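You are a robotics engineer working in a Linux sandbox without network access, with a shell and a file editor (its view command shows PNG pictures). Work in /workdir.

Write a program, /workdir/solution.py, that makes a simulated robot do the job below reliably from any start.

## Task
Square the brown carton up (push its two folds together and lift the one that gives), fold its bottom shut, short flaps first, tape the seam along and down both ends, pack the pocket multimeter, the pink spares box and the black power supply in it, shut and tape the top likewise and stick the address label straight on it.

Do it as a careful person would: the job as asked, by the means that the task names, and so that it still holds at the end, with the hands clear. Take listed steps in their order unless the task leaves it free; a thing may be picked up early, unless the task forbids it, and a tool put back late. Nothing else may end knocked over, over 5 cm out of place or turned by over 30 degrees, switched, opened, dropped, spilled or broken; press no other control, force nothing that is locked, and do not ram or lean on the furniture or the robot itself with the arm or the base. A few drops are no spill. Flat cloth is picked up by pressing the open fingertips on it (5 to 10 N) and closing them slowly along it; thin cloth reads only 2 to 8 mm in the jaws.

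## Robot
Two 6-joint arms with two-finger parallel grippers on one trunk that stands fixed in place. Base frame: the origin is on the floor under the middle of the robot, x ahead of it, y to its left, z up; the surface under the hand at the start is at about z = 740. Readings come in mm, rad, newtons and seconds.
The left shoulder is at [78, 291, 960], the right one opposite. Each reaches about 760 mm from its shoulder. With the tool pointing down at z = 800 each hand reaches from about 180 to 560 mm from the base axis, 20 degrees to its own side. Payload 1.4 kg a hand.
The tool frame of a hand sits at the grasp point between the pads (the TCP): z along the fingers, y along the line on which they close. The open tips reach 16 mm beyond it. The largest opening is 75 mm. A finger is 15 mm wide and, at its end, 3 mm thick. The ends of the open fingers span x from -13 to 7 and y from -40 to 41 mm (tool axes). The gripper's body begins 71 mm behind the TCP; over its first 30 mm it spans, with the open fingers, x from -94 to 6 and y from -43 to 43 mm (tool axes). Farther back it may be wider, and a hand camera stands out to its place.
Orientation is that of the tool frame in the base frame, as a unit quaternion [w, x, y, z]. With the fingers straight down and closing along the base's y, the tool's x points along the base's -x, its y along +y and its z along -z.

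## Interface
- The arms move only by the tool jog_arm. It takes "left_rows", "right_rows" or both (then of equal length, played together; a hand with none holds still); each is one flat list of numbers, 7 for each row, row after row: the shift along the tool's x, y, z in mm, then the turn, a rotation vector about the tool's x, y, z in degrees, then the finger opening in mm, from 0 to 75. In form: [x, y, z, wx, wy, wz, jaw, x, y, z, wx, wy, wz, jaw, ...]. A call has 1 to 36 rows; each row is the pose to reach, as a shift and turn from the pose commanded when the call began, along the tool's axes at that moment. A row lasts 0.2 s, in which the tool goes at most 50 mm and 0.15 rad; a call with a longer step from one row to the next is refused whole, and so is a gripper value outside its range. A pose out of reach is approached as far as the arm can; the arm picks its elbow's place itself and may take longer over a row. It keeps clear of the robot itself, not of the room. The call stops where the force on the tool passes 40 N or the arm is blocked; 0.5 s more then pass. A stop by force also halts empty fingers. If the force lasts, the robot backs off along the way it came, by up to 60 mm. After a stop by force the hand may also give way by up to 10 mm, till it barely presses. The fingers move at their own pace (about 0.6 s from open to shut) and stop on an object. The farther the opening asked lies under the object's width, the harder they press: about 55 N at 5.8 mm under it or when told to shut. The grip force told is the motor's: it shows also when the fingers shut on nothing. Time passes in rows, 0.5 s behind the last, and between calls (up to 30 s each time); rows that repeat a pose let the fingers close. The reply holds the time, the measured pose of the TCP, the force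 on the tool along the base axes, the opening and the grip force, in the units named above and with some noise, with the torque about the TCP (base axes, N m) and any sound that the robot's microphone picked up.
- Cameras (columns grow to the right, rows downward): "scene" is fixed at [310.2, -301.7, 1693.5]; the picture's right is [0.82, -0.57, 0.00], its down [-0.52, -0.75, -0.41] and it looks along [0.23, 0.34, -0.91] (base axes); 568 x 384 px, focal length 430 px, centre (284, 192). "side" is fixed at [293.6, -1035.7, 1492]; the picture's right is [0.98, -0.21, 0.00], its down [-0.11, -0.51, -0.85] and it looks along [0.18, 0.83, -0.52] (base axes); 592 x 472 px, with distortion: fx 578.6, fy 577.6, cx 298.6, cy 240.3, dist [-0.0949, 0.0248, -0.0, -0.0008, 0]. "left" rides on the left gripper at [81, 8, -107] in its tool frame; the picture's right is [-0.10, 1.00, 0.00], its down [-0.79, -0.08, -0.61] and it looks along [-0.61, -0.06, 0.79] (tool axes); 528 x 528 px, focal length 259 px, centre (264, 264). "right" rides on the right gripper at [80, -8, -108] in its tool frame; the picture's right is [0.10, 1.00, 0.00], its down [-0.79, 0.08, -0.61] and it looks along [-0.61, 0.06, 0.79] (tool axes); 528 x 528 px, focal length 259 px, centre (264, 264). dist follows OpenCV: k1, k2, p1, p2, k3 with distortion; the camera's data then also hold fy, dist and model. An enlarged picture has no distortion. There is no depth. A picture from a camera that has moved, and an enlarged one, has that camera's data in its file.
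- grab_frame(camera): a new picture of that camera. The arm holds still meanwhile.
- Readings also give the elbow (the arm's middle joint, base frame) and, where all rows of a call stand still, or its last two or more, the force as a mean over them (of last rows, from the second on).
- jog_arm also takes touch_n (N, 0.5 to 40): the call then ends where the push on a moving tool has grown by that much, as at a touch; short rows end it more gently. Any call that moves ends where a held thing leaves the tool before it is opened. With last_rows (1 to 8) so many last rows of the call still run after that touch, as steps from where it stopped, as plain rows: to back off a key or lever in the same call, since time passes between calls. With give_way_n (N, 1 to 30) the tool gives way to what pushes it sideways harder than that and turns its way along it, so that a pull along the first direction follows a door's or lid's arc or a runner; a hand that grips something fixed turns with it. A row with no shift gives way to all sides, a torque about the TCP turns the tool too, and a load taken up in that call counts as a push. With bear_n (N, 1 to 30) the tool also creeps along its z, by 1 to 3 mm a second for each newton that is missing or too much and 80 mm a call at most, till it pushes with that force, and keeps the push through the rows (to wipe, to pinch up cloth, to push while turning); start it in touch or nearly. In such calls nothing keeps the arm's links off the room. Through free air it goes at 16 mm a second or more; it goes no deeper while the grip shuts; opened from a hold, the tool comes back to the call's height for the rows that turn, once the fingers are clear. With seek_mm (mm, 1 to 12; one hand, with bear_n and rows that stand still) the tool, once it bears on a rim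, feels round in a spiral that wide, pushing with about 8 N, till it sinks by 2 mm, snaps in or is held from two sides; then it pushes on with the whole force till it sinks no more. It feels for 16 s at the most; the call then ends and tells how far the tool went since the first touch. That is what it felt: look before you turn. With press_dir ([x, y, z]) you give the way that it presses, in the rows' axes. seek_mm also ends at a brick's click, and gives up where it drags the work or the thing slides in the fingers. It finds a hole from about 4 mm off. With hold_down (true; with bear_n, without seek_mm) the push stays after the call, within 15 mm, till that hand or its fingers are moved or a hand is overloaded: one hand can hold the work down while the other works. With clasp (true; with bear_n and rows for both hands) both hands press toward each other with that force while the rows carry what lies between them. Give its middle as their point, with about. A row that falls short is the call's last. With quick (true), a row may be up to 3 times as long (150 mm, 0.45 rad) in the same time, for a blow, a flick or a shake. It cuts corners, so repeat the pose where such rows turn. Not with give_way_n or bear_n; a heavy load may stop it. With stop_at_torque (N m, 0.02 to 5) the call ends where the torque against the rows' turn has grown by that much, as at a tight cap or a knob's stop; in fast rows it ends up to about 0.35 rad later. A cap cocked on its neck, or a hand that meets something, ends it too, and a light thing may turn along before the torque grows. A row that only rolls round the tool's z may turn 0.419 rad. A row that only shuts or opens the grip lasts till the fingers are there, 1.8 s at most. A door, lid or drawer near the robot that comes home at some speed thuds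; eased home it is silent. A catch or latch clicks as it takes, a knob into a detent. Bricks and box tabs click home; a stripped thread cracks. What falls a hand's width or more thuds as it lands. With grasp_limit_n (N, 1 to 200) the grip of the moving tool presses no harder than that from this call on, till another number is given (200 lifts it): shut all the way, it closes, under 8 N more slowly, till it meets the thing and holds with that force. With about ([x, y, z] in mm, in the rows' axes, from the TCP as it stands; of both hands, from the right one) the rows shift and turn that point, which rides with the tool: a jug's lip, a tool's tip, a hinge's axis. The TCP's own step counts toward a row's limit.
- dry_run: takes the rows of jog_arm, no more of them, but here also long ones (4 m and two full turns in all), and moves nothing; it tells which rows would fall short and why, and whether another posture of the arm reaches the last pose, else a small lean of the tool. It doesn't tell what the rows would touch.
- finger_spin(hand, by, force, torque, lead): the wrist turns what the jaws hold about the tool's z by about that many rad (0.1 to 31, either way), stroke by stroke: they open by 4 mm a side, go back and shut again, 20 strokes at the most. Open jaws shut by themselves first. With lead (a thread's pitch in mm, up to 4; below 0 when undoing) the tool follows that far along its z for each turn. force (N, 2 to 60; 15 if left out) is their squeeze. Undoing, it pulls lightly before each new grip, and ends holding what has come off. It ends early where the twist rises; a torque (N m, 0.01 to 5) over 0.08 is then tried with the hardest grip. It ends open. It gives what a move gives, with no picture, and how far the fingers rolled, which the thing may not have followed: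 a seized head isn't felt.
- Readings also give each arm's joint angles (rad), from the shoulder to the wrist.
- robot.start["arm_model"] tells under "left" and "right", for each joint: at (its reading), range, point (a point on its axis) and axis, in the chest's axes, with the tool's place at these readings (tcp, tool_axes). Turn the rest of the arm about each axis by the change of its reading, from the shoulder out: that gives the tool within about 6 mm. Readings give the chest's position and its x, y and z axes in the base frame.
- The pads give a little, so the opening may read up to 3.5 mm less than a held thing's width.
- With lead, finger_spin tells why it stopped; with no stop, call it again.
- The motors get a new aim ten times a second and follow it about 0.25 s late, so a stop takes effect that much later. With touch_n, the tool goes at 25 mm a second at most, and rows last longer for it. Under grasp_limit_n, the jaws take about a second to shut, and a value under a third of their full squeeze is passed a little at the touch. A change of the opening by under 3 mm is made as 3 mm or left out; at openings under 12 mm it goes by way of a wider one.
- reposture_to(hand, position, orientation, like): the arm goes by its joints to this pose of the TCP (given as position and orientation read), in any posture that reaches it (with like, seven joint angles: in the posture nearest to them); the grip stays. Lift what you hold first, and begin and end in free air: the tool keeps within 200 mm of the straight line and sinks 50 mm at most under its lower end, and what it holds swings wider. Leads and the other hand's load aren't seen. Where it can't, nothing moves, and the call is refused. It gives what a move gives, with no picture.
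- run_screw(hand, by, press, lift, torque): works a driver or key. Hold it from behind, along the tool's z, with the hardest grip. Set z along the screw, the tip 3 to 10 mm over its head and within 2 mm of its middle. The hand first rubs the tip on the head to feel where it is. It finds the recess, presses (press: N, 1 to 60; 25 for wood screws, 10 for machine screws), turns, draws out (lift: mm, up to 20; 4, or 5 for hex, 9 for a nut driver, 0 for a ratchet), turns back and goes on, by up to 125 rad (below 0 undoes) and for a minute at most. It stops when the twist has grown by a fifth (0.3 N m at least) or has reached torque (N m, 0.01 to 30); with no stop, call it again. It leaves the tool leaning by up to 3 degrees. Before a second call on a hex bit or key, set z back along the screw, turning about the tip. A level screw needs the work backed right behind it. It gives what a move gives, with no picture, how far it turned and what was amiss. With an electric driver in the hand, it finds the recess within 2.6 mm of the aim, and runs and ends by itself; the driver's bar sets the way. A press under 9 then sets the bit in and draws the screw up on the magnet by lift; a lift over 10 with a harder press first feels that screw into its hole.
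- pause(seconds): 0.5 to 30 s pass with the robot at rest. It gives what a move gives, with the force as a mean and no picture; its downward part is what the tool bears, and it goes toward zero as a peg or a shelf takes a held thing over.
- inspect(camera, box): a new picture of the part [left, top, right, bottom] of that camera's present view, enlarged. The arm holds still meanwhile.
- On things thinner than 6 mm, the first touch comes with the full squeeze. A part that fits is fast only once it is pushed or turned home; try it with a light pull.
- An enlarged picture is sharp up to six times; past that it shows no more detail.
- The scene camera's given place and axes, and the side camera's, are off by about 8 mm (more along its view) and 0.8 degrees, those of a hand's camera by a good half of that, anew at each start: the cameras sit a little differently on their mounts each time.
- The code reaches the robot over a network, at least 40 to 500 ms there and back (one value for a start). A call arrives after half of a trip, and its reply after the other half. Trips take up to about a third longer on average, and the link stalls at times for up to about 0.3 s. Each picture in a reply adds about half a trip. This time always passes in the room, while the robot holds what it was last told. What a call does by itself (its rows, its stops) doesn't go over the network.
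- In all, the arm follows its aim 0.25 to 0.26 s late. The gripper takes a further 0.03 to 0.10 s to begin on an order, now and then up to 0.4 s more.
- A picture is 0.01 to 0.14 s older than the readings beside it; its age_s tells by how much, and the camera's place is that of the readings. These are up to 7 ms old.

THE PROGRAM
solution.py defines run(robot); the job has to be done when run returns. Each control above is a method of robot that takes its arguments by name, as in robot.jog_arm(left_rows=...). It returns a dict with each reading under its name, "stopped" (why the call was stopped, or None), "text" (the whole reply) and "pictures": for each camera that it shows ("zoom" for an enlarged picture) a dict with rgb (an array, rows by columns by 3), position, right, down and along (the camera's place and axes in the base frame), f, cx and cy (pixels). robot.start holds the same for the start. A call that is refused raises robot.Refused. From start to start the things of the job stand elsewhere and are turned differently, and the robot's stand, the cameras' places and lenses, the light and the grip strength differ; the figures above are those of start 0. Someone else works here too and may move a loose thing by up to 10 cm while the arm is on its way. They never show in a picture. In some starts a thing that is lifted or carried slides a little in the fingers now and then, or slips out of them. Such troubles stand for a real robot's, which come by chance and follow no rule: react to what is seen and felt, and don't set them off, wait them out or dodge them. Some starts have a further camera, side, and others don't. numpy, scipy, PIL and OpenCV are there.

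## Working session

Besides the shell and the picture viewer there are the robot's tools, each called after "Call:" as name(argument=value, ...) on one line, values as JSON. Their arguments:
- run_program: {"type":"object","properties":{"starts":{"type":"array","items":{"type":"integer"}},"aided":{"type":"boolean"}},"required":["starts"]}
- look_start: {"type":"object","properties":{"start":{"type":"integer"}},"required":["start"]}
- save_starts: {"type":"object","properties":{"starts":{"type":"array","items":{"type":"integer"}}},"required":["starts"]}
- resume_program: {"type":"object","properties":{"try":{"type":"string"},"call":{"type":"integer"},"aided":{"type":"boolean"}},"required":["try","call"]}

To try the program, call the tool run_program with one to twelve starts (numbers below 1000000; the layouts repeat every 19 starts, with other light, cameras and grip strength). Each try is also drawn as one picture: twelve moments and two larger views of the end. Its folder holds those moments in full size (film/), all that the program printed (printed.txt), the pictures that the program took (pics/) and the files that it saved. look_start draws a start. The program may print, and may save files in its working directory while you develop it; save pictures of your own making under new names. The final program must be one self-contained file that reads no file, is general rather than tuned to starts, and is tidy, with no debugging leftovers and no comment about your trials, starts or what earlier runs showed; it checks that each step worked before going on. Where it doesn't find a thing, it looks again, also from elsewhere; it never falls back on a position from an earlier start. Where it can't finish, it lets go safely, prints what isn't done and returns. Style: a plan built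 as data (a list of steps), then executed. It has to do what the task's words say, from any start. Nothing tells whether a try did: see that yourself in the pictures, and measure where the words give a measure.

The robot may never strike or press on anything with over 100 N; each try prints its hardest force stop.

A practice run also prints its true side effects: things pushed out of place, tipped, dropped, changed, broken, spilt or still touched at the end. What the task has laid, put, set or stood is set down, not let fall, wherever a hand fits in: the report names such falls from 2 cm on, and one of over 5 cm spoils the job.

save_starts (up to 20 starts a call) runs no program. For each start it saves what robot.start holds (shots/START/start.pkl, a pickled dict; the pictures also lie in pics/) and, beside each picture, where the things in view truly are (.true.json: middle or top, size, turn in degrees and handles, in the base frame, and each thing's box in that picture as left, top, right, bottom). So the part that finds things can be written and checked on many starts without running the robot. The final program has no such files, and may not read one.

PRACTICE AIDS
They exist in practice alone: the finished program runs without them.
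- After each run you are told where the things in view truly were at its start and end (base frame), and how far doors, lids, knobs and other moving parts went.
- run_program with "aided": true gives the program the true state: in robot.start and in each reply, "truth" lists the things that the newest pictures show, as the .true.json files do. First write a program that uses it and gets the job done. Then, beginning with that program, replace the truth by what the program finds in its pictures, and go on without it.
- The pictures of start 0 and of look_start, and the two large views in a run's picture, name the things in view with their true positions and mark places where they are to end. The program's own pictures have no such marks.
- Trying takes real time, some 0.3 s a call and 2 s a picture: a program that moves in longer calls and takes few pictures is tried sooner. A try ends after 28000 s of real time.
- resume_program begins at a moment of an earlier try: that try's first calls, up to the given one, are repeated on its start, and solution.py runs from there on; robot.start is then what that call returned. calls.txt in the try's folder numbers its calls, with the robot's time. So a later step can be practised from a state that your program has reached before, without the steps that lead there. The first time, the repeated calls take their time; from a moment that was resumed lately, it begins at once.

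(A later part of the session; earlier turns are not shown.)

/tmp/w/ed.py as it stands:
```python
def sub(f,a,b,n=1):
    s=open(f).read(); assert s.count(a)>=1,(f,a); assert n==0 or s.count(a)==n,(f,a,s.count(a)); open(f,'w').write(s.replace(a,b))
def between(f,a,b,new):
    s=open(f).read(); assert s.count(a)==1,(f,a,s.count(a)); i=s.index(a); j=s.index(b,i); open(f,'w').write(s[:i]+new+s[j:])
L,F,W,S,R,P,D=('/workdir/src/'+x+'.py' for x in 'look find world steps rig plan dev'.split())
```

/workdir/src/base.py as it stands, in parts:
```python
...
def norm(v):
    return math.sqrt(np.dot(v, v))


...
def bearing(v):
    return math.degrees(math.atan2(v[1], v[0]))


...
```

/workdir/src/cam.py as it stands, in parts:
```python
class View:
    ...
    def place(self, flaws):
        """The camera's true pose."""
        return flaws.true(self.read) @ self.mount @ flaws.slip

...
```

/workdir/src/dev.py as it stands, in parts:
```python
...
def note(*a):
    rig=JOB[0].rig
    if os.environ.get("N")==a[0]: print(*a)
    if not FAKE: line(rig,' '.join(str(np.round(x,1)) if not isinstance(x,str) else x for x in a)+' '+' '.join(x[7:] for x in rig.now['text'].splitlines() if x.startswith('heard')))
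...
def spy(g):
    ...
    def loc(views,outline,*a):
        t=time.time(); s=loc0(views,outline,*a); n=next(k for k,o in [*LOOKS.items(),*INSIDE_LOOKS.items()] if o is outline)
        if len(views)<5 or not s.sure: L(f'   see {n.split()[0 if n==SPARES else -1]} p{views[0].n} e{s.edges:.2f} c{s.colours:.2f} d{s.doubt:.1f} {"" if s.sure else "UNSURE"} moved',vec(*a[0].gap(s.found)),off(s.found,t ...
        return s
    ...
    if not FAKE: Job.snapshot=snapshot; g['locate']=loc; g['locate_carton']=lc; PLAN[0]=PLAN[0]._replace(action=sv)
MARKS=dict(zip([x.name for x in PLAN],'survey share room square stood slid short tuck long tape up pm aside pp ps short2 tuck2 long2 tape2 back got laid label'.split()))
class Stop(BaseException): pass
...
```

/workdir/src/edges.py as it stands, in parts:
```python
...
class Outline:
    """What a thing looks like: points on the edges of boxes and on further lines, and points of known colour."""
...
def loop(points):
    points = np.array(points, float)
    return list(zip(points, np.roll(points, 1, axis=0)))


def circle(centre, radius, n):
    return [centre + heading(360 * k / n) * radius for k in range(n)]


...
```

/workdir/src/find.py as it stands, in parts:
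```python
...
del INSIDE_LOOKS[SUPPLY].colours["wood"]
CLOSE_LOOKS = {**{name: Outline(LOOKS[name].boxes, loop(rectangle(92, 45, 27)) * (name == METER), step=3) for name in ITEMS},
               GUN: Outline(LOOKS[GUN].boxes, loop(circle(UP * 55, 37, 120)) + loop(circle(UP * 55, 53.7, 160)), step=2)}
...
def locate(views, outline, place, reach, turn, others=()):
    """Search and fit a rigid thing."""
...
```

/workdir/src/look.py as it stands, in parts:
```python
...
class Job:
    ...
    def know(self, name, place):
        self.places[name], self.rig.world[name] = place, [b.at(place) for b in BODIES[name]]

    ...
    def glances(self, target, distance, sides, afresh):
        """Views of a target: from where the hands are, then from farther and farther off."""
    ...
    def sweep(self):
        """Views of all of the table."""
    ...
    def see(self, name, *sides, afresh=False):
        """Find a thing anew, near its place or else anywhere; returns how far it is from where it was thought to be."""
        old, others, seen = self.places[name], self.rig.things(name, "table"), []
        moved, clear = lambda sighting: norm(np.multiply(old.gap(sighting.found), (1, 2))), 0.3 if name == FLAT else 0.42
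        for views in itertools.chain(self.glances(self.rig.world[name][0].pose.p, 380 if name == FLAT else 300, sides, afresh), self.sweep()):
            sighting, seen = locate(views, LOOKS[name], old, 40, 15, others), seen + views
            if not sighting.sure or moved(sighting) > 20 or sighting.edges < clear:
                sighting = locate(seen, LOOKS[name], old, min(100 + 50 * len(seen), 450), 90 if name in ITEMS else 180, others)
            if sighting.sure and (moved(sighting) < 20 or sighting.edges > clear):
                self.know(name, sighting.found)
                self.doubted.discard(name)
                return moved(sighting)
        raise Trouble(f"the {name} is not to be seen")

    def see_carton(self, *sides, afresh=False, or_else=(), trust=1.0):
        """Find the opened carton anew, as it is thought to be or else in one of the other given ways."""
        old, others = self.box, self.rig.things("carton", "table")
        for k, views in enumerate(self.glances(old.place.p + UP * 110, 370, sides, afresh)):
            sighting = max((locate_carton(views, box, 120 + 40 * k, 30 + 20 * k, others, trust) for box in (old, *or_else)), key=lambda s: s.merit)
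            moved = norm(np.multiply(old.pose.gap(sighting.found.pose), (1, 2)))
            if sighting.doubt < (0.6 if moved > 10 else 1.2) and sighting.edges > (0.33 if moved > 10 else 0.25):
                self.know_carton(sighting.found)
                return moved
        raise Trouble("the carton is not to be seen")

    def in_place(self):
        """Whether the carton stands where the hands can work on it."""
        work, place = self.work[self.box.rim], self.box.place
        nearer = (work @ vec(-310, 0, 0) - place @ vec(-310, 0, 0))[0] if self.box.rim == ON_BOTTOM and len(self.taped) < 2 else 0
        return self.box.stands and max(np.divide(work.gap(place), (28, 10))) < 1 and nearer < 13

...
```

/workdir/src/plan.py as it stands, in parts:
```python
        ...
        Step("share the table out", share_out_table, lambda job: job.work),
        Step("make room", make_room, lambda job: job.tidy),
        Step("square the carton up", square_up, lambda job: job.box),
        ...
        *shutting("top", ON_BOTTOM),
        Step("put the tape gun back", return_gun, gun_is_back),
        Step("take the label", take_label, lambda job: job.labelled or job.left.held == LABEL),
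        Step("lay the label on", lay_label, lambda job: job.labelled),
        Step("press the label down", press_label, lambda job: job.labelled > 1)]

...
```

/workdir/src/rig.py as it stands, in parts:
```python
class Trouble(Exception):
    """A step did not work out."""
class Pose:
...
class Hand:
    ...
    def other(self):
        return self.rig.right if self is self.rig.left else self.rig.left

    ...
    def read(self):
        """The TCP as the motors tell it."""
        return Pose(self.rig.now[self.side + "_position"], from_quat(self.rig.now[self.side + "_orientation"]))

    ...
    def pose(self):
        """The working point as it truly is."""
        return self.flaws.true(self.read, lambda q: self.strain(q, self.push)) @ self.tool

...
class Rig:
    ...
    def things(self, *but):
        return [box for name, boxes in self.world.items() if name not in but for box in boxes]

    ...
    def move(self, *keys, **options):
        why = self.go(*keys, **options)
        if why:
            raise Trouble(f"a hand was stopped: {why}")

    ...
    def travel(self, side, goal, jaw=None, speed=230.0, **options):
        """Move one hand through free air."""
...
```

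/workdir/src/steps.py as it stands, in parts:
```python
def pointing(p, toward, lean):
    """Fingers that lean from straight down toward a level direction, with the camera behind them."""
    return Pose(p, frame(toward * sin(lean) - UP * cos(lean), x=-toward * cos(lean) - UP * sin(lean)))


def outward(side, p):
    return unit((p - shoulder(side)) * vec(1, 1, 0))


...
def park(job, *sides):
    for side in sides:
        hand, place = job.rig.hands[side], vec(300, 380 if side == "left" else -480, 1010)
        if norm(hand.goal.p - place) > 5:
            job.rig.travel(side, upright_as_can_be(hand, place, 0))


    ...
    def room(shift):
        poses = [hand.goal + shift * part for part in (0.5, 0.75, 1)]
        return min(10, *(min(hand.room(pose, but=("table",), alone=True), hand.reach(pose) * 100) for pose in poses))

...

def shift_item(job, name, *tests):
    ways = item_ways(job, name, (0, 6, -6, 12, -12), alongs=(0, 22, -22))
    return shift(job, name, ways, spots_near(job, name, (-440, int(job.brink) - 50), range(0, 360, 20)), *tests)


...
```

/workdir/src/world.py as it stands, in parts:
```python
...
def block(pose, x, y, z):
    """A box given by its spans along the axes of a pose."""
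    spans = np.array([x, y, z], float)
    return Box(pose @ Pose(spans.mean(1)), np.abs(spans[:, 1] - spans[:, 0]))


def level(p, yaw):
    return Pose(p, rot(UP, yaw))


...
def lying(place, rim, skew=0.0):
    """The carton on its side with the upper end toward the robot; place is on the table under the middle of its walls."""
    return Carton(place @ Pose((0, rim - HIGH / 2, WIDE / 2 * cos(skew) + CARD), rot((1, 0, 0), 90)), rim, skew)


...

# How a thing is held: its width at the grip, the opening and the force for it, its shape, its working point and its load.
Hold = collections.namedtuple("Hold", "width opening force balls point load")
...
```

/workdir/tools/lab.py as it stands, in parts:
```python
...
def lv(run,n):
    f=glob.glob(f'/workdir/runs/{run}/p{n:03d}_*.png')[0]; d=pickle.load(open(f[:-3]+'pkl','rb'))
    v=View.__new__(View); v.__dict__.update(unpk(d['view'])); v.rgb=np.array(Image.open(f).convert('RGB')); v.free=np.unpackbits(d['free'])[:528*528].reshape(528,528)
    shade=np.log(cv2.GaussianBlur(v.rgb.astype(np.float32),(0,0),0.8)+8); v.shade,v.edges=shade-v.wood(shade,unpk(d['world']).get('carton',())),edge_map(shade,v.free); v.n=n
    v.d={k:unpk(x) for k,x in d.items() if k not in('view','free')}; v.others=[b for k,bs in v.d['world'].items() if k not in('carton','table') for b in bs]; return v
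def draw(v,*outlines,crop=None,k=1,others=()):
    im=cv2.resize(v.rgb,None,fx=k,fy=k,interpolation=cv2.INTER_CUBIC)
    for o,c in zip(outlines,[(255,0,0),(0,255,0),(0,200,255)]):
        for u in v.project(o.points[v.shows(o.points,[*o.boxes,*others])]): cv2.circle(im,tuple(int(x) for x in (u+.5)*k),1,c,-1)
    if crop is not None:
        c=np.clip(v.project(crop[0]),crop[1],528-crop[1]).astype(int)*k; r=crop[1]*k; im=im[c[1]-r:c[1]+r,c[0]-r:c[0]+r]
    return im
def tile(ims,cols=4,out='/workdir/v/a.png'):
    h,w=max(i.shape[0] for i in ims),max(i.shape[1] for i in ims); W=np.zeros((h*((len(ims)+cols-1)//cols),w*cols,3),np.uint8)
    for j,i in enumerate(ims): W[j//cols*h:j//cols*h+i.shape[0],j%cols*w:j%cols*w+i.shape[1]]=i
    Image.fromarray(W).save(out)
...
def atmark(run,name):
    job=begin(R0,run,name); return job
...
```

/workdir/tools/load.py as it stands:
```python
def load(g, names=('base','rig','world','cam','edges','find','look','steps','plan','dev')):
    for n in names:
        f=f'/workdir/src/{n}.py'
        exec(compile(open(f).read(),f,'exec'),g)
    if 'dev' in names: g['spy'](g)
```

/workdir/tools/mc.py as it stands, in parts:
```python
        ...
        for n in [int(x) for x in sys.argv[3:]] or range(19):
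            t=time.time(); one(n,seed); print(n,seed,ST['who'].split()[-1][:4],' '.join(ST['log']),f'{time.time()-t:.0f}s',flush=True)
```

View /workdir/v/a.png

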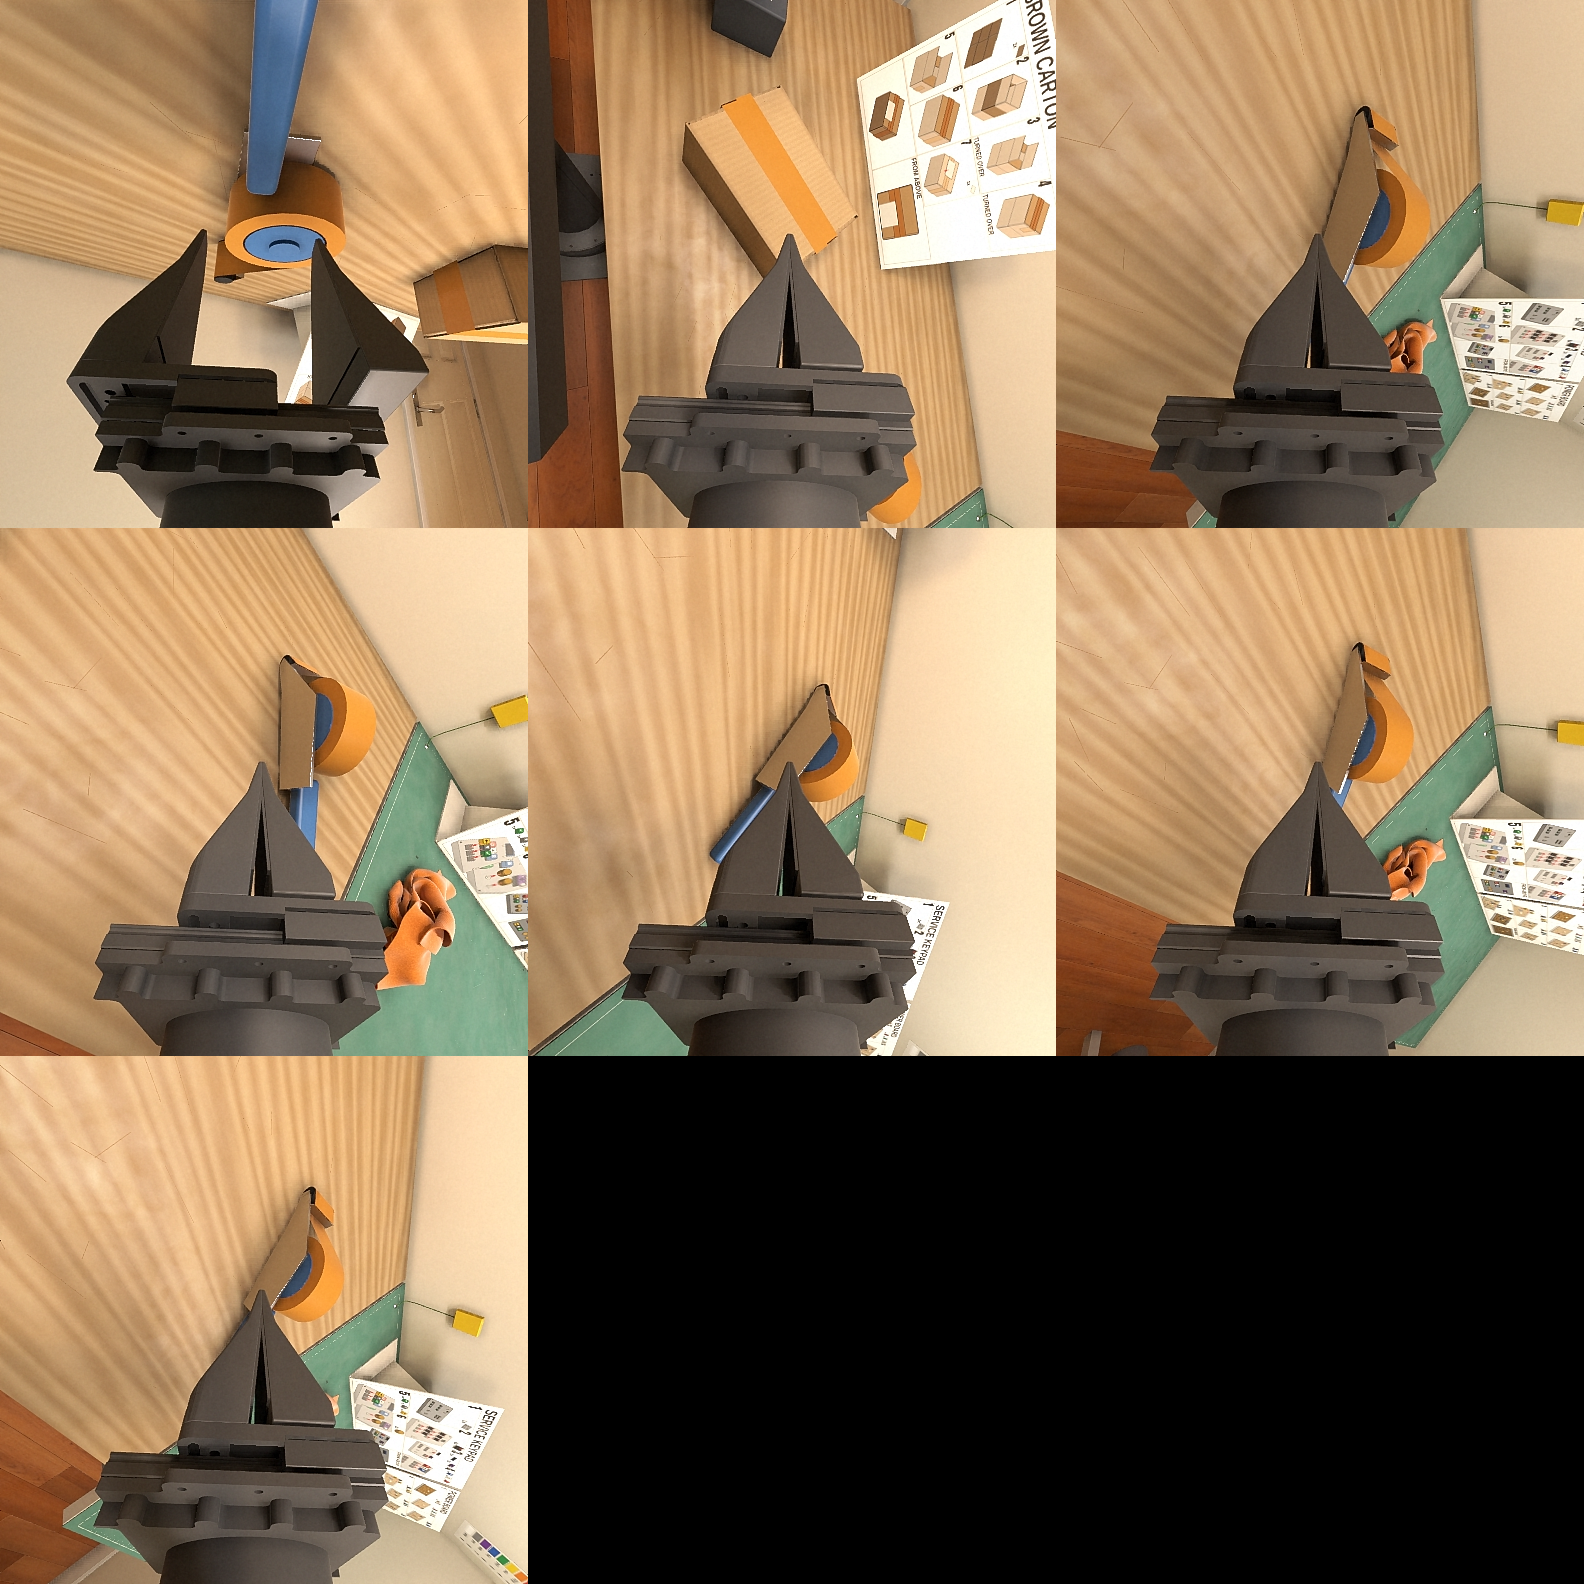

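```bash
cd /workdir; sed -n '/MARK got/,$p' runs/077_start137/log.txt | sed -E 's/ (lB|rB|fB|kB|lt|rt|ft|kt|lw)=[0-9-]+//g; s/ +/ /g' | cut -c1-170; grep -h "^label " runs/07[57]_*/log.txt | cut -c1-75
```

```text
MARK got call 568 t=1422
hangs 76.8 [3.3 1.5 1.5] -0.1 lm1,0,2 F-2,1,0 rm-2,-2,0 F0,0,0 C 494 -131 790 -60 90
 see box p168 e0.26 d0.4 UNSURE moved [2.1 1.2] err [-2.5 -0.6] 0.7 skew -3/1 [90 90 90 90] 1s
laid lm0,0,0 F-2,1,2 rm-1,0,2 F-2,0,0 C 494 -131 790 -60 90
pressed lm0,0,0 F2,-2,-2 rm1,-1,-1 F3,0,11 C 494 -131 790 -60 90
away lm1,0,-1 F1,-2,-1 rm-1,0,-1 F1,0,-2 C 494 -131 790 -60 90
MARK laid call 580 t=1456
 see box p170 e0.29 d0.2 moved [1.9 0.6] err [-0.5 -0.6] 0.1 skew -1/1 [90 90 90 90] 1s
dabbed lm0,2,0 F1,0,0 rm-1,0,-2 F1,0,-1 C 494 -131 790 -60 90
dabbed lm0,2,1 F0,0,0 rm-1,1,-1 F0,0,-1 C 494 -131 790 -60 90
dabbed lm0,2,1 F0,0,0 rm1,0,-1 F1,0,-1 C 494 -131 790 -60 90
 see box p171 e0.25 d0.1 UNSURE moved [1.8 0.9] err [-1. -2.4] 1.0 skew -1/1 [90 90 90 90] 1s
label 84.8 [-2.9 -2. -2.1] [0. 0. 0.1] [ 0.5 1.5 -6.6] lm-1,-2,1 F1,0,0 rm0,0,-1 F3,1,0 C 494 -131 790 -60 90
TROUBLE label the label does not lie flat and straight @press_label:930
 at lm-1,-2,1 F1,0,0 rm0,0,-1 F3,1,0 C 494 -131 790 -60 90
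MARK trouble2 call 597 t=1509
 see box p176 e0.50 d0.2 moved [2.1 1.4] err [-2.2 -4.2] -0.4 skew -3/1 [90 90 90 90] 1s
 see box p178 e0.22 d0.2 UNSURE moved [1.6 1.4] err [-0.8 -4.9] -1.8 skew -3/1 [90 90 90 90] 1s
 see box p179 e0.47 d0.2 moved [3. 0.3] err [ 0.4 -2.5] -0.1 skew -2/1 [90 90 90 90] 1s
dabbed lm1,1,1 F0,0,0 rm0,-1,-1 F2,1,-1 C 494 -131 790 -60 90
dabbed lm1,1,1 F0,0,0 rm-1,0,-1 F1,0,-1 C 494 -131 790 -60 90
dabbed lm1,1,1 F0,0,0 rm-1,-1,0 F0,1,-1 C 494 -131 790 -60 90
 see box p180 e0.24 d0.1 UNSURE moved [1.1 0.8] err [-0.7 -2.7] 0.7 skew -1/1 [90 90 90 90] 1s
 see box p182 e0.43 d0.1 moved [3.1 0.2] err [-2.7 -2.4] 0.1 skew -3/1 [90 90 90 90] 1s
label 86.2 [-1.1 -1.8 -0.9] [0. 0. 0.7] [-0.8 0.5 -1.4] lm-2,0,-1 F0,0,0 rm-1,-1,-2 F2,2,2 C 494 -131 790 -60 90
MARK label call 629 t=1598
label 82.7 [2.5 3.3 0.6] [0.  0.  0.4] [-1.  -1.6  2.4]  lm0,0,0 F0,0,0 rm2
label 86.3 [-0.5  1.5 -1.7] [0.  0.  2.2] [-1.1  0.5  1.4]  lm-1,-1,-1 F-1,
label 87.1 [-0.3  3.8 -2.8] [0.  0.  0.1] [-1.5  2.3 -1.1]  lm-1,2,2 F0,1,1
label 74.4 [ 1.8  2.4 -2.2] [0.  0.  0.6] [ 0.2  0.7 -4.5]  lm-1,1,2 F0,0,0
label 87.2 [-3.3  4.6 -2.9] [0. 0. 1.] [-2.   1.4 -0.2]  lm0,-1,0 F0,0,1 rm
label 84.8 [ 0.5 -0.1  0.3] [0.  0.  0.4] [-0.5 -1.4  0.5]  lm0,-2,-1 F0,0,
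label 89.4 [-2.   2.3 -3.4] [0.  0.  0.6] [ 0.3  1.5 -3.7]  lm1,0,0 F-1,1,0
label 86.6 [-0.7  1.4 -2.7] [0.  0.  0.5] [-1.4  2.3 -1.7]  lm-1,0,1 F-1,1,
label 83.0 [ 2.  -3.3 -0.1] [0.  0.  0.7] [-0.1 -0.2  0.5]  lm1,-2,-1 F0,0,
label 82.9 [1.5 1.4 0.8] [0.  0.  1.9] [-0.1 -0.   0.3]  lm1,-1,-3 F0,0,0 r
label 67.9 [-0.9 -0.7 -1.9] [ 0.   0.  -0.4] [ 0.2  0.8 -4.1]  lm-1,0,1 F0,
label 90.5 [-0.1  2.7 -2. ] [0.  0.  1.1] [ 1.  -0.2 -4.7]  lm3,-2,4 F0,0,0
label 79.3 [-1.1  1.8 -1.5] [0.  0.  0.8] [-1.1  1.6 -2. ]  lm-1,1,-1 F0,0,
label 86.0 [-0.6  3.  -2.5] [0.  0.  1.5] [-0.3  0.8 -2.4]  lm-1,-1,0 F-2,0
label 88.2 [-0.4  3.  -1. ] [0. 0. 1.] [-1.2 -0.1  2.9]  lm0,0,1 F-1,1,0 rm
label 78.3 [-0.7  1.6 -0.6] [0.  0.  0.9] [ 0.3 -0.7 -1.8]  lm0,-1,-1 F2,0,
label 90.7 [ 3.2 -0.8 -0.7] [ 0.   0.  -0.2] [-0.3  0.4  1.3]  lm0,0,1 F0,0
label 85.9 [3.3 4.2 0.4] [0.  0.  0.1] [0.1 0.  0.3]  lm1,1,-1 F1,0,0 rm-1,
label 88.9 [ 0.9  2.3 -1.2] [0.  0.  0.5] [-0.8 -0.2  2.2]  lm-2,0,1 F-1,1,
label 80.9 [1.1 4.7 0.6] [ 0.   0.  -0.4] [-0.6 -0.3  0.8]  lm-2,2,1 F0,0,0
label 85.2 [0.5 2.2 0.3] [0.  0.  0.7] [-0.3  0.5  0.3]  lm1,-1,1 F0,0,0 rm
label 90.0 [ 2.6 -1.6 -1.8] [0.  0.  2.1] [-1.2  1.8  1.7]  lm0,0,0 F0,3,0 
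label 84.8 [-2.9 -2.  -2.1] [0.  0.  0.1] [ 0.5  1.5 -6.6]  lm-1,-2,1 F1,0,
label 86.2 [-1.1 -1.8 -0.9] [0.  0.  0.7] [-0.8  0.5 -1.4]  lm-2,0,-1 F0,0,
```

```bash
cd /workdir; cat src/edges.py; sed -n 1,75p src/cam.py
```

```text
COLOURS = {"yellow": ((0.0, -0.65, 0.05), (0.12, 0.35, 0.45)), "pink": ((0.09, 0.32, -0.02), (0.21, 0.1, 0.48)),
           "black": ((-0.15, 0.27, -0.92), (0.12, 0.17, 0.55)), "white": ((-0.21, 0.29, 0.5), (0.12, 0.14, 0.3)),
           "orange": ((0.15, -0.35, -0.03), (0.13, 0.28, 0.4)), "blue": ((-0.52, 0.62, -0.2), (0.22, 0.22, 0.45)),
           "wood": ((0.0, 0.0, 0.0), (0.06, 0.12, 0.45))}
PIXEL = 2.0


class Outline:
    """What a thing looks like: points on the edges of boxes and on further lines, and points of known colour."""

    def __init__(self, boxes=(), lines=(), step=14.0, **colours):
        lines = list(lines)
        for box in boxes:
            for axis in np.nonzero(box.half > 4)[0]:
                for corner in itertools.product(*[(1,) if k == axis else (-1, 1) for k in range(3)]):
                    lines.append(box.pose @ (box.half * corner * [(1, 1, 1), 1 - 2 * np.eye(3)[axis]]))
        counts = [max(1, int(norm(b - a) / step + 0.371)) for a, b in lines]
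        self.boxes, self.colours = list(boxes), {name: np.array(points, float) for name, points in colours.items()}
        self.points = np.vstack([a + np.outer((np.arange(n) + 0.5) / n, b - a) for (a, b), n in zip(lines, counts)])
        self.ways = np.repeat([unit(b - a) for a, b in lines], counts, axis=0)

    def at(self, place):
        moved = copy.copy(self)
        moved.points, moved.ways = place @ self.points, self.ways @ place.R.T
        moved.boxes = [b.at(place) for b in self.boxes]
        moved.colours = {name: place @ points for name, points in self.colours.items()}
        return moved


def loop(points):
    points = np.array(points, float)
    return list(zip(points, np.roll(points, 1, axis=0)))


def circle(centre, radius, n):
    return [centre + heading(360 * k / n) * radius for k in range(n)]


def rectangle(x, y, z):
    return [(x / 2, y / 2, z), (-x / 2, y / 2, z), (-x / 2, -y / 2, z), (x / 2, -y / 2, z)]


def border(x, y, z):
    return [a + (b - a) * f for a, b in loop(rectangle(x, y, z)) for f in (0, 0.25, 0.5, 0.75)]


def in_sight(points, eye, boxes):
    """Which of the points no box hides from the eye."""
    seen = np.ones(len(points), bool)
    for box in boxes:
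        start, half = box.pose.inv() @ eye, np.maximum(box.half - 0.3, 0.01)
        along = (points - eye) @ box.pose.R + 1e-9
        a, b = (-half - start) / along, (half - start) / along
        seen &= np.minimum(a, b).max(1) > np.minimum(np.maximum(a, b).min(1), 1)
    return seen


def edge_map(shade, free):
    """How clear an edge runs through each pixel (0 to about 1), as a vector at twice the angle of its normal."""
    gx, gy = (cv2.Sobel(shade, -1, *d) / 8 for d in ((1, 0), (0, 1)))
    xx, xy, yy = (np.mean(a * b, -1) for a, b in ((gx, gx), (gx, gy), (gy, gy)))
    grain = 5 * np.median((xx + yy)[free > 0]) + 0.008 ** 2
    return np.dstack([xx - yy, 2 * xy]) * (0.7 / grain / (1 + (xx + yy) / grain) ** 0.9 * free)[..., None].astype(np.float32)


def doubled(normal):
    return np.stack([normal[..., 0] ** 2 - normal[..., 1] ** 2, 2 * normal[..., 0] * normal[..., 1]], -1)


def likeness(shade, colour):
    """How well (0 to 1) shades, measured against the table top, go with a colour."""
    red, green, blue = np.moveaxis(shade, -1, 0)
    middle, spread = np.float32(COLOURS[colour])
    return np.exp(-np.sum(((np.stack([red - green, blue - green, green], -1) - middle) / spread) ** 2, -1) ** 2 / 4)


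def plan(views, low, size, z, colours=(), edges=False):
    """Maps of colours and edges on a level grid (rows along y); near and steep views count most."""
    x, y = np.meshgrid(*(low[k] + PIXEL * np.arange(size[k]) for k in (0, 1)))
    grid, maps, total = np.dstack([x, y, np.full(x.shape, z)]), {}, 1e-3
    for view in views:
        uv = view.project(grid)
        free = view.pick(uv, view.free)
        if free.sum() > 50:
            shade, height = view.sample(uv, view.shade), view.pose.p[2] - z
            weight = np.float32(free * (300 * height ** 2 / np.sum((grid - view.pose.p) ** 2, -1) ** 1.5) ** 2)
            found = {colour: likeness(shade, colour)[..., None] for colour in colours}
            if edges:
                sharp = edge_map(shade, free)
                found["edges"] = 2 * (cv2.GaussianBlur(sharp, (0, 0), 1) - cv2.GaussianBlur(sharp, (0, 0), 5))
            maps = {name: maps.get(name, 0) + m * weight[..., None] for name, m in found.items()}
            total = total + weight[..., None]
    return {name: m / total for name, m in maps.items()}


def search(views, outline, place, reach, turn, count=3):
    """The likeliest places of a thing on the table, within reach (mm) and turn (degrees) of place."""
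    there = outline.at(place)
    seen = np.mean([in_sight(there.points, v.pose.p, there.boxes) for v in views], axis=0) > 0.4
    seen = np.nonzero(seen & (np.abs(there.ways[:, 2]) < 0.1))[0]
    seen = seen[::1 + len(seen) // 160]
    marks = [("edges", p, w, 1 / len(seen)) for p, w in zip(outline.points[seen], outline.ways[seen])]
    marks += [(name, p, None, 1 / len(ps) / len(outline.colours)) for name, ps in outline.colours.items() for p in ps]
    radius = max(norm(p[:2]) for _, p, _, _ in marks)
    rim, size = int(radius / PIXEL) + 2, np.broadcast_to(np.int32(np.array(reach) * 2 / PIXEL + 1), 2)
    low, storey = place.p[:2] - np.array(reach), lambda p: 5 * round(p[2] / 5)
    maps = {}
    for z in {storey(p) for _, p, _, _ in marks}:
        names = {name for name, p, _, _ in marks if storey(p) == z}
        maps[z] = plan(views, low - rim * PIXEL, size + 2 * rim, TABLE + z, names - {"edges"}, "edges" in names)
    found = []
    for yaw in bearing(place.R[:, 0]) + np.linspace(-turn, turn, 1 + 2 * math.ceil(turn * radius / 380)):
        R, score = rot(UP, yaw), np.zeros(size[::-1], np.float32)
        for name, p, way, weight in marks:
            if name in maps[storey(p)]:
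                i, j = np.rint((R @ p)[:2] / PIXEL).astype(int) + rim
                part = maps[storey(p)][name][j:j + size[1], i:i + size[0]]
                for k, factor in enumerate([1] if way is None else -doubled(R @ way)):
                    score += part[..., k] * np.float32(weight * factor)
        j, i = np.unravel_index(score.argmax(), score.shape)
        found.append((score[j, i], level((*low + PIXEL * vec(i, j), TABLE), yaw)))
    best = []
    for _, spot in sorted(found, key=lambda f: -f[0]):
        if all(max(np.divide(spot.gap(b), (10, 8))) > 1 for b in best):
            best.append(spot)
    return best[:count]


def refine(views, shape, x, spread, others=(), widths=(4, 3, 2, 2, 1.5, 1.2)):
    """Draw the outline shape(x) onto the nearest edges in the views; returns x and how well it is known."""
    x, first, spread = np.array(x, float), np.array(x, float), np.array(spread, float)
    for width in widths:
        outline, offsets, rows = shape(x), np.linspace(-2.5, 2.5, 31) * width, [np.zeros((0, len(x) + 1))]
        moves = np.array([shape(x + step * 0.01).points - outline.points for step in np.diag(spread)])
        for view in views:
            k = view.shows(outline.points, [*outline.boxes, *others])
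            if k.any():
                uv, normal, strength = view.edges_near(outline.points[k], outline.ways[k], offsets)
                weight = np.maximum(strength, 0) ** 2 * np.exp(-0.5 * (offsets / width) ** 2) + 1e-9
                near = weight * (np.abs(offsets - offsets[weight.argmax(1), None]) < 1.3)
                slopes = np.sum((view.project(outline.points[k] + moves[:, k]) - uv) * normal, -1).T / 0.01
                rows.append(np.column_stack([slopes, near @ offsets / near.sum(1)]) * np.sqrt(weight.max(1))[:, None] / width)
        J, r = np.vstack(rows)[:, :-1], np.vstack(rows)[:, -1]
        doubt = np.linalg.inv(J.T @ J + np.eye(len(x)))
        x += spread * (doubt @ (J.T @ r - (x - first) / spread))
    return x, spread * np.sqrt(np.diag(doubt))


def clearness(views, outline, others=()):
    """How well (0 to about 1) the views bear out the outline's edges, and the least of its colours."""
    edges, colours = [np.zeros(10)], {name: [np.zeros(1)] for name in outline.colours}
    for view in views:
        k = view.shows(outline.points, [*outline.boxes, *others])
        if k.any():
            strength = view.edges_near(outline.points[k], outline.ways[k], vec(-0.8, 0, 0.8, -7, -5, 5, 7))[2]
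            edges.append(strength[:, :3].max(1) - np.maximum(strength[:, 3:].mean(1), 0))
        for name, points in outline.colours.items():
            shade = view.sample(view.project(points)[None], view.shade)[0]
            colours[name].append(likeness(shade, name)[view.shows(points, others)])
    return np.mean(np.concatenate(edges)), min([np.mean(np.concatenate(c)) for c in colours.values()], default=1.0)
class View:
    """A picture of a hand's camera: pose.R has the picture's right, down and along as columns."""

    def __init__(self, pic, side, read, true, slip, balls, boxes):
        self.rgb, self.side, self.read = pic["rgb"], side, read
        self.f, self.centre = pic["f"], vec(pic["cx"], pic["cy"]) - 0.5
        axes = np.column_stack([pic["right"], pic["down"], pic["along"]])
        self.mount = read.inv() @ Pose(pic["position"], Rotation.from_matrix(axes).as_matrix())
        self.pose = true @ self.mount @ slip
        self.free = np.ones(self.rgb.shape[:2], np.uint8)
        for (x, y, z), r in zip(self.pose.inv() @ balls[:, :3], balls[:, 3]):
            if z > r + 25:
                radius = self.f * (r + 8) * norm((x, y, z)) / z ** 2
                cv2.circle(self.free, tuple(int(c) for c in self.centre + self.f * vec(x, y) / z), int(min(radius, 400)), 0, -1)
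        self.free[:3], self.free[-3:], self.free[:, :3], self.free[:, -3:] = 0, 0, 0, 0
        shade = np.log(cv2.GaussianBlur(self.rgb.astype(np.float32), (0, 0), 0.8) + 8)
        self.shade, self.edges = shade - self.wood(shade, boxes), edge_map(shade, self.free)

    def wood(self, shade, boxes):
        """The shade that the table top has in this picture, where the boxes do not hide it."""
        points = np.array([(x, y, TABLE) for x in range(330, 620, 12) for y in range(-650, 300, 12)], float)
        seen = self.pick(self.project(points), shade)[self.shows(points, boxes)]
        seen = seen if len(seen) > 40 else shade[self.free > 0]
        woody = np.all(np.abs(np.diff(seen) + (0.3, 0.38)) < (0.2, 0.28), axis=1)
        return np.median(seen[woody] if woody.sum() > 20 else seen, axis=0)

    def place(self, flaws):
        """The camera's true pose."""
        return flaws.true(self.read) @ self.mount @ flaws.slip

    def project(self, points):
        q = (np.asarray(points, float) - self.pose.p) @ self.pose.R
        return q[..., :2] / np.maximum(q[..., 2:], 1.0) * self.f + self.centre

    def rays(self, uv):
        """Unit rays through these pixels, in the camera's axes."""
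        xy = (np.asarray(uv, float) - self.centre) / self.f
        rays = np.concatenate([xy, np.ones_like(xy[..., :1])], -1)
        return rays / np.linalg.norm(rays, axis=-1, keepdims=True)

    def pick(self, uv, image):
        """An image's nearest pixels."""
        h, w = image.shape[:2]
        return image[np.clip(uv[..., 1] + 0.5, 0, h - 1).astype(int), np.clip(uv[..., 0] + 0.5, 0, w - 1).astype(int)]

    def sample(self, uv, image):
        """An image's values between pixels; uv is a table of places."""
        uv = np.asarray(uv, np.float32)
        return cv2.remap(image, uv[..., 0], uv[..., 1], cv2.INTER_LINEAR, borderMode=cv2.BORDER_REPLICATE)

    def shows(self, points, boxes):
        return (self.pick(self.project(points), self.free) > 0) & in_sight(points, self.pose.p, boxes)

    def edges_near(self, points, ways, offsets):
        """The pixels and normals of points on lines, and how clear an edge runs beside each, by offset."""
        uv = self.project(points)
        along = self.project(points + ways) - uv
        normal = along[:, ::-1] * (1, -1) / (np.linalg.norm(along, axis=1, keepdims=True) + 1e-9)
        found = self.sample(uv[:, None] + normal[:, None] * offsets[:, None], self.edges)
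        return uv, normal, np.sum(found * doubled(normal)[:, None], -1)


def feature_tracks(views):
    """Points that at least three views show: for each sighting the view, the point and the ray."""
    sift, rays, marks, links = cv2.SIFT_create(2000, contrastThreshold=0.012, enable_precise_upscale=True), [], [], []
    for view in views:
        spots, described = sift.detectAndCompute(cv2.GaussianBlur(cv2.cvtColor(view.rgb, cv2.COLOR_RGB2GRAY), (0, 0), 0.8), view.free)
        rays.append(view.rays(np.reshape([s.pt for s in spots], (-1, 2))))
        marks.append(np.sqrt(described / described.sum(1, keepdims=True)) if spots else np.zeros((0, 128)))
    first = np.cumsum([0] + [len(r) for r in rays])
    for i, j in itertools.combinations([k for k, r in enumerate(rays) if len(r) > 20], 2):
        alike = marks[i] @ marks[j].T
        b, (second, best) = alike.argmax(1), np.partition(alike, -2, axis=1)[:, -2:].T
        a = np.nonzero((alike.argmax(0)[b] == np.arange(len(b))) & (1 - best < 0.7 * (1 - second)))[0]
        normal = np.cross(rays[i][a] @ views[i].pose.R.T, rays[j][b[a]] @ views[j].pose.R.T)
```

```bash
cd /workdir; cat > /tmp/w/a.py <<'E'
exec(open('/workdir/tools/lab.py').read())
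job=atmark('077_start136','trouble2')
def stance(roll,pitch):
    R=rot((0,-1,0),pitch)@rot((1,0,0),roll)
    pts=np.array([(-186,-36,30),(-186,-14,30),*circle(vec(103.5,-61,30),12,24),*circle(UP*30,53.7,72)])
    return Pose(-R@vec(0,0,30)-UP*((pts-UP*30)@R.T)[:,2].min(),R)
S=stance(90,7.3); print(S.p)
c=FRAME[0]@level((526,-654,TABLE),37); o=S@vec(-35,-11,29); place=c@Pose((-o[0],-o[1],0)); print(place.p,o)
PLATE=[(-62,-48,1.5),(-62,-2,1.5),(50,-2,1.5),(112,-55,1.5),(100,-70,1.5)]
ol=Outline(LOOKS[GUN].boxes,sum([loop(circle(UP*z,r,32)) for z in (7,55) for r in (37,53.7)],[])+loop(PLATE)+sum([loop(circle(vec(103.5,-61,z),12,12)) for z in (4,57)],[]),step=4)
ims=[draw(lv('077_start136',n),ol.at(place@S),crop=(place.p+UP*50,130),k=3) for n in (142,144,146)]
tile(ims,3)
E
python3 /tmp/w/a.py
```

```text
[ 0.  30.  59.3]
[ 561.8 -637.3  740. ] [-33.3   1.   44. ]
```

View /workdir/v/a.png

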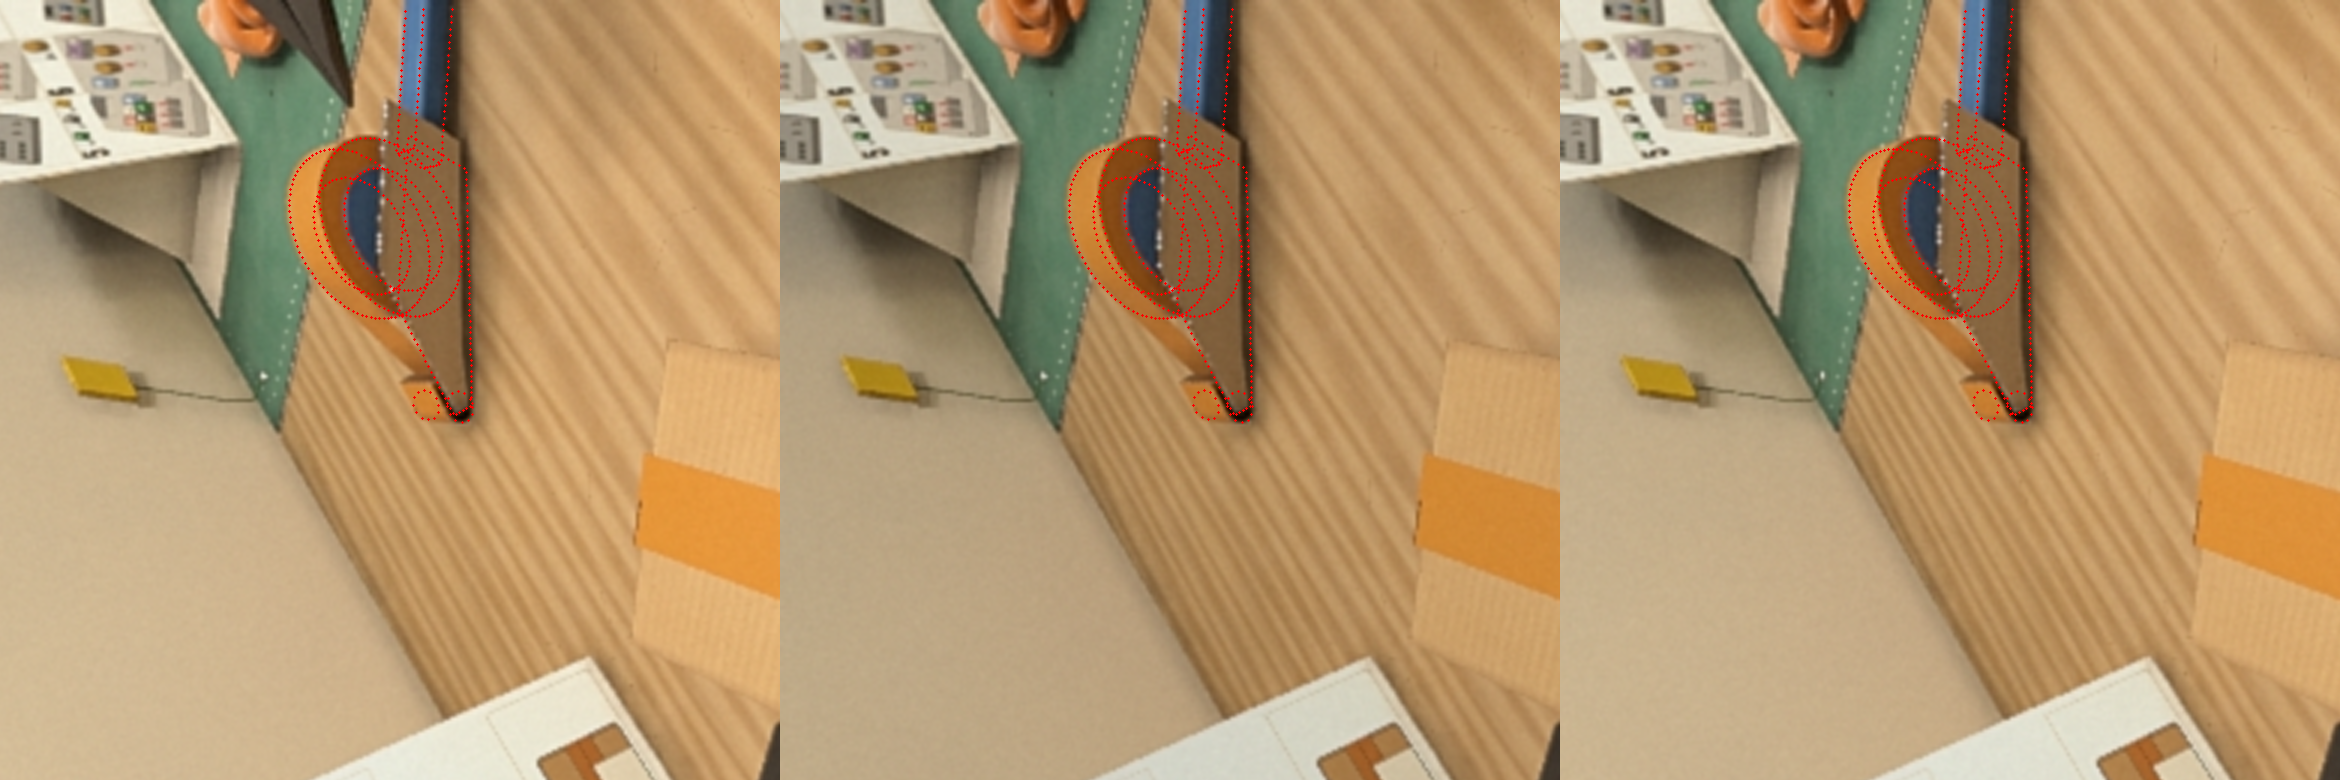

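```bash
cd /workdir; python3 - <<'E'
exec(open('/tmp/w/ed.py').read())
sub(W,'''# How a thing is held:''','''# How a thing that has slipped can come to stand on its edge: its axes in those of a place on the table.
STANCES = {**{name: [Pose((0, height / 2, width / 2), rot((1, 0, 0), 90))] for name, (_, width, height) in ITEMS.items()},
           GUN: [Pose((0, roll / 3, z), rot((0, -1, 0), pitch) @ rot((1, 0, 0), roll)) for roll, pitch, z in ((90, 7, 59), (-90, 21, 54), (-90, -51, 54))]}

# How a thing is held:''')
sub(F,'''CLOSE_LOOKS = {''','''PLATE = [(-75, -44, 1), (-75, 4, 1), (42, 4, 1), (112, -55, 1), (100, -68, 1)]


def edgewise_look(name, stance):
    """What a thing looks like that stands on its edge."""
    if name in ITEMS:
        return INSIDE_LOOKS[name].at(stance @ Pose(-UP * 2 * CARD))
    rims = [line for z in (7, 55) for radius in (37, 53.7) for line in loop(circle(UP * z, radius, 24))]
    look = Outline(LOOKS[GUN].boxes, rims + loop(PLATE), step=9, blue=[(x, -25, 30) for x in range(-175, -80, 15)],
                   orange=[p for p in circle(UP * 31, 50, 18) if (stance @ p)[2] > 85])
    look.boxes += [block(level((0, 0, 0), yaw), (-48, 48), (-20, 20), (8, 54)) for yaw in range(0, 180, 45)]
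    look.boxes += [block(ORIGIN, (-73, 60), (-46, 2), (1.5, 3))]
    return look.at(stance)


CLOSE_LOOKS = {''')
between(L,'''        old, others, seen = self.places[name]''','''    def see_carton(''','''        old, others, seen = self.places[name], self.rig.things(name, "table"), []
        moved, clear = lambda sighting: norm(np.multiply(old.gap(sighting.found), (1, 2))), 0.3 if name == FLAT else 0.42
        for views in itertools.chain(self.glances(self.rig.world[name][0].pose.p, 380 if name == FLAT else 300, sides, afresh), self.sweep()):
            sighting, seen = locate(views, LOOKS[name], old, 40, 15, others), seen + views
            if not sighting.sure or moved(sighting) > 20 or sighting.edges < clear:
                reach = min(100 + 50 * len(seen), 450)
                sighting = locate(seen, LOOKS[name], old, reach, 90 if name in ITEMS else 180, others)
                self.rule_out_toppled(name, seen, reach, sighting)
            if sighting.sure and (moved(sighting) < 20 or sighting.edges > clear):
                self.know(name, sighting.found)
                self.doubted.discard(name)
                return moved(sighting)
        raise Trouble(f"the {name} is not to be seen")

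    def rule_out_toppled(self, name, views, reach, lying):
        """Take note if the views show a thing standing on its edge more clearly than lying."""
        stances, others = STANCES.get(name, ()) if lying.edges < 0.55 else (), self.rig.things(name, "table")
        sightings = [(locate(views, edgewise_look(name, s), self.places[name], reach, 180, others), s) for s in stances]
        for sighting, stance in sorted(sightings, key=lambda pair: -pair[0].merit):
            if sighting.sure and sighting.edges > max(lying.edges + 0.08, 0.35):
                self.know(name, sighting.found @ stance)
                self.doubted.discard(name)
                raise Trouble(f"the {name} stands on its edge")

    def toppled(self):
        return [name for name, place in self.places.items() if place.R[2, 2] < 0.5]

''')
sub(S,'''def shift_item(job, name, *tests):''','''def lay_flat(job):
    """Push a thing that stands on its edge at its top, so that it comes to lie on its foot again."""
    rig, name = job.rig, job.toppled()[0]
    place, half = job.places[name], abs(STANCES[name][0].p[1])
    away, middle = -place.R[:, 2], place @ (UP * half)
    top = middle + UP * 0.7 * (middle[2] - TABLE)

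    def way(hand, lean, roll):
        beside = pointing(top - away * (half + 22), outward(hand.side, top), lean) @ level((0, 0, 0), roll)
        return [beside + UP * 60, beside, beside + away * 70, beside + away * 70 + UP * 60]

    def margin(hand, *how):
        poses = way(hand, *how)
        least = min(hand.reach(p) for p in poses) / 0.015
        return least if least < 0 else min(least, *(hand.room(p, 0, [name] * (k > 1), True) for k, p in enumerate(poses)))

    hand, *how = best = max(itertools.product(rig.hands.values(), range(0, 61, 15), (0, 45, -45, 90, -90)), key=lambda way: margin(*way))
    note("flat", hand.side, *how, margin(*best))
    if margin(*best) < 0:
        raise Trouble(f"the {name} is out of reach")
    above, *push = way(hand, *how)
    park(job, hand.other.side)
    rig.travel(hand.side, above, 0)
    job.know(name, level((*(middle + away * (half + middle[2] - TABLE))[:2], TABLE), bearing(place.R[:, 0])))
    job.doubted.add(name)
    rig.move(*[{hand.side: pose} for pose in push], speed=40)
    job.see(name, hand.side, afresh=True)


def shift_item(job, name, *tests):''')
sub(P,'''        Step("make room", make_room''','''        Step("lay flat what stands on its edge", lay_flat, lambda job: not job.toppled()),
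        Step("make room", make_room''')
sub(P,'''        Step("put the tape gun back", return_gun, gun_is_back),
''','')
sub(P,'''lambda job: job.labelled > 1)]''','''lambda job: job.labelled > 1),
        Step("put the tape gun back", return_gun, gun_is_back)]''')
sub(D,"'survey share room square stood slid short tuck long tape up pm aside pp ps short2 tuck2 long2 tape2 back got laid label'","'survey share flat room square stood slid short tuck long tape up pm aside pp ps short2 tuck2 long2 tape2 got laid label back'")
sub(D,"n=next(k for k,o in [*LOOKS.items(),*INSIDE_LOOKS.items()] if o is outline)","n=next((k for k,o in [*LOOKS.items(),*INSIDE_LOOKS.items()] if o is outline),'EDGEWISE')")
E
cat > /tmp/w/a.py <<'E'
exec(open('/workdir/tools/lab.py').read())
job=atmark('077_start136','trouble1'); old=job.places[GUN]; others=job.rig.things(GUN,'table')
print('true',561.8,-637.3,37)
for ns in ((142,143),(142,143,144,145),(143,),(145,),(147,),(142,143,144,145,146,147)):
    V=[lv('077_start136',n) for n in ns]
    for st in [None]+STANCES[GUN]:
        t=time.time(); s=locate(V,edgewise_look(GUN,st) if st else LOOKS[GUN],old,200,180,others)
        print(ns,s.found.p[:2],round(bearing(s.found.R[:,0])),f'e{s.edges:.2f} c{s.colours:.2f} d{s.doubt:.1f}',s.sure,f'{time.time()-t:.0f}s')
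E
python3 /tmp/w/a.py | grep -v "^   see"
```

```text
true 561.8 -637.3 37
(142, 143) [ 607.5 -696.7] -15 e0.01 c0.15 d0.9 False 2s
(142, 143) [ 564.7 -641.7] 39 e0.49 c0.67 d0.4 True 1s
(142, 143) [ 552.6 -656.6] 14 e0.16 c0.74 d0.7 False 1s
(142, 143) [ 542.7 -571.8] 2 e0.06 c0.04 d0.8 False 1s
(142, 143, 144, 145) [ 587.8 -658.5] -2 e0.11 c0.28 d0.6 False 2s
(142, 143, 144, 145) [ 563.5 -639.7] 38 e0.47 c0.75 d0.2 True 2s
(142, 143, 144, 145) [ 580.3 -656.2] 18 e0.09 c0.64 d0.5 False 2s
(142, 143, 144, 145) [ 522.5 -571. ] 30 e0.06 c0.01 d0.4 False 1s
(143,) [ 609.5 -704.1] -107 e0.11 c0.00 d1.0 False 2s
(143,) [ 562.9 -639.7] 38 e0.54 c0.00 d0.4 False 1s
(143,) [ 518.2 -564.1] 31 e0.10 c0.00 d0.9 False 1s
(143,) [ 541.4 -561.4] 8 e0.11 c0.10 d0.7 False 1s
(145,) [ 656.3 -696.1] -17 e0.06 c0.15 d1.2 False 2s
(145,) [ 562.8 -639.3] 37 e0.50 c0.50 d0.4 True 1s
(145,) [ 571.1 -640. ] 31 e0.11 c0.66 d0.8 False 1s
(145,) [ 522.8 -571.8] 28 e0.06 c0.03 d0.8 False 1s
(147,) [ 666.2 -676.2] -70 e0.07 c0.00 d1.4 False 2s
(147,) [ 564.  -637.2] 37 e0.55 c0.00 d0.6 False 1s
(147,) [ 578.3 -644.8] -152 e0.15 c0.00 d1.0 False 1s
(147,) [ 580.2 -644.2] 35 e0.21 c0.00 d0.8 False 1s
(142, 143, 144, 145, 146, 147) [ 588.2 -658.9] -1 e0.12 c0.27 d0.5 False 3s
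(142, 143, 144, 145, 146, 147) [ 562.3 -638.6] 37 e0.49 c0.76 d0.2 True 2s
(142, 143, 144, 145, 146, 147) [ 576.3 -639.3] 29 e0.09 c0.64 d0.4 False 2s
(142, 143, 144, 145, 146, 147) [ 522.4 -570.7] 30 e0.04 c0.01 d0.3 False 2s
```

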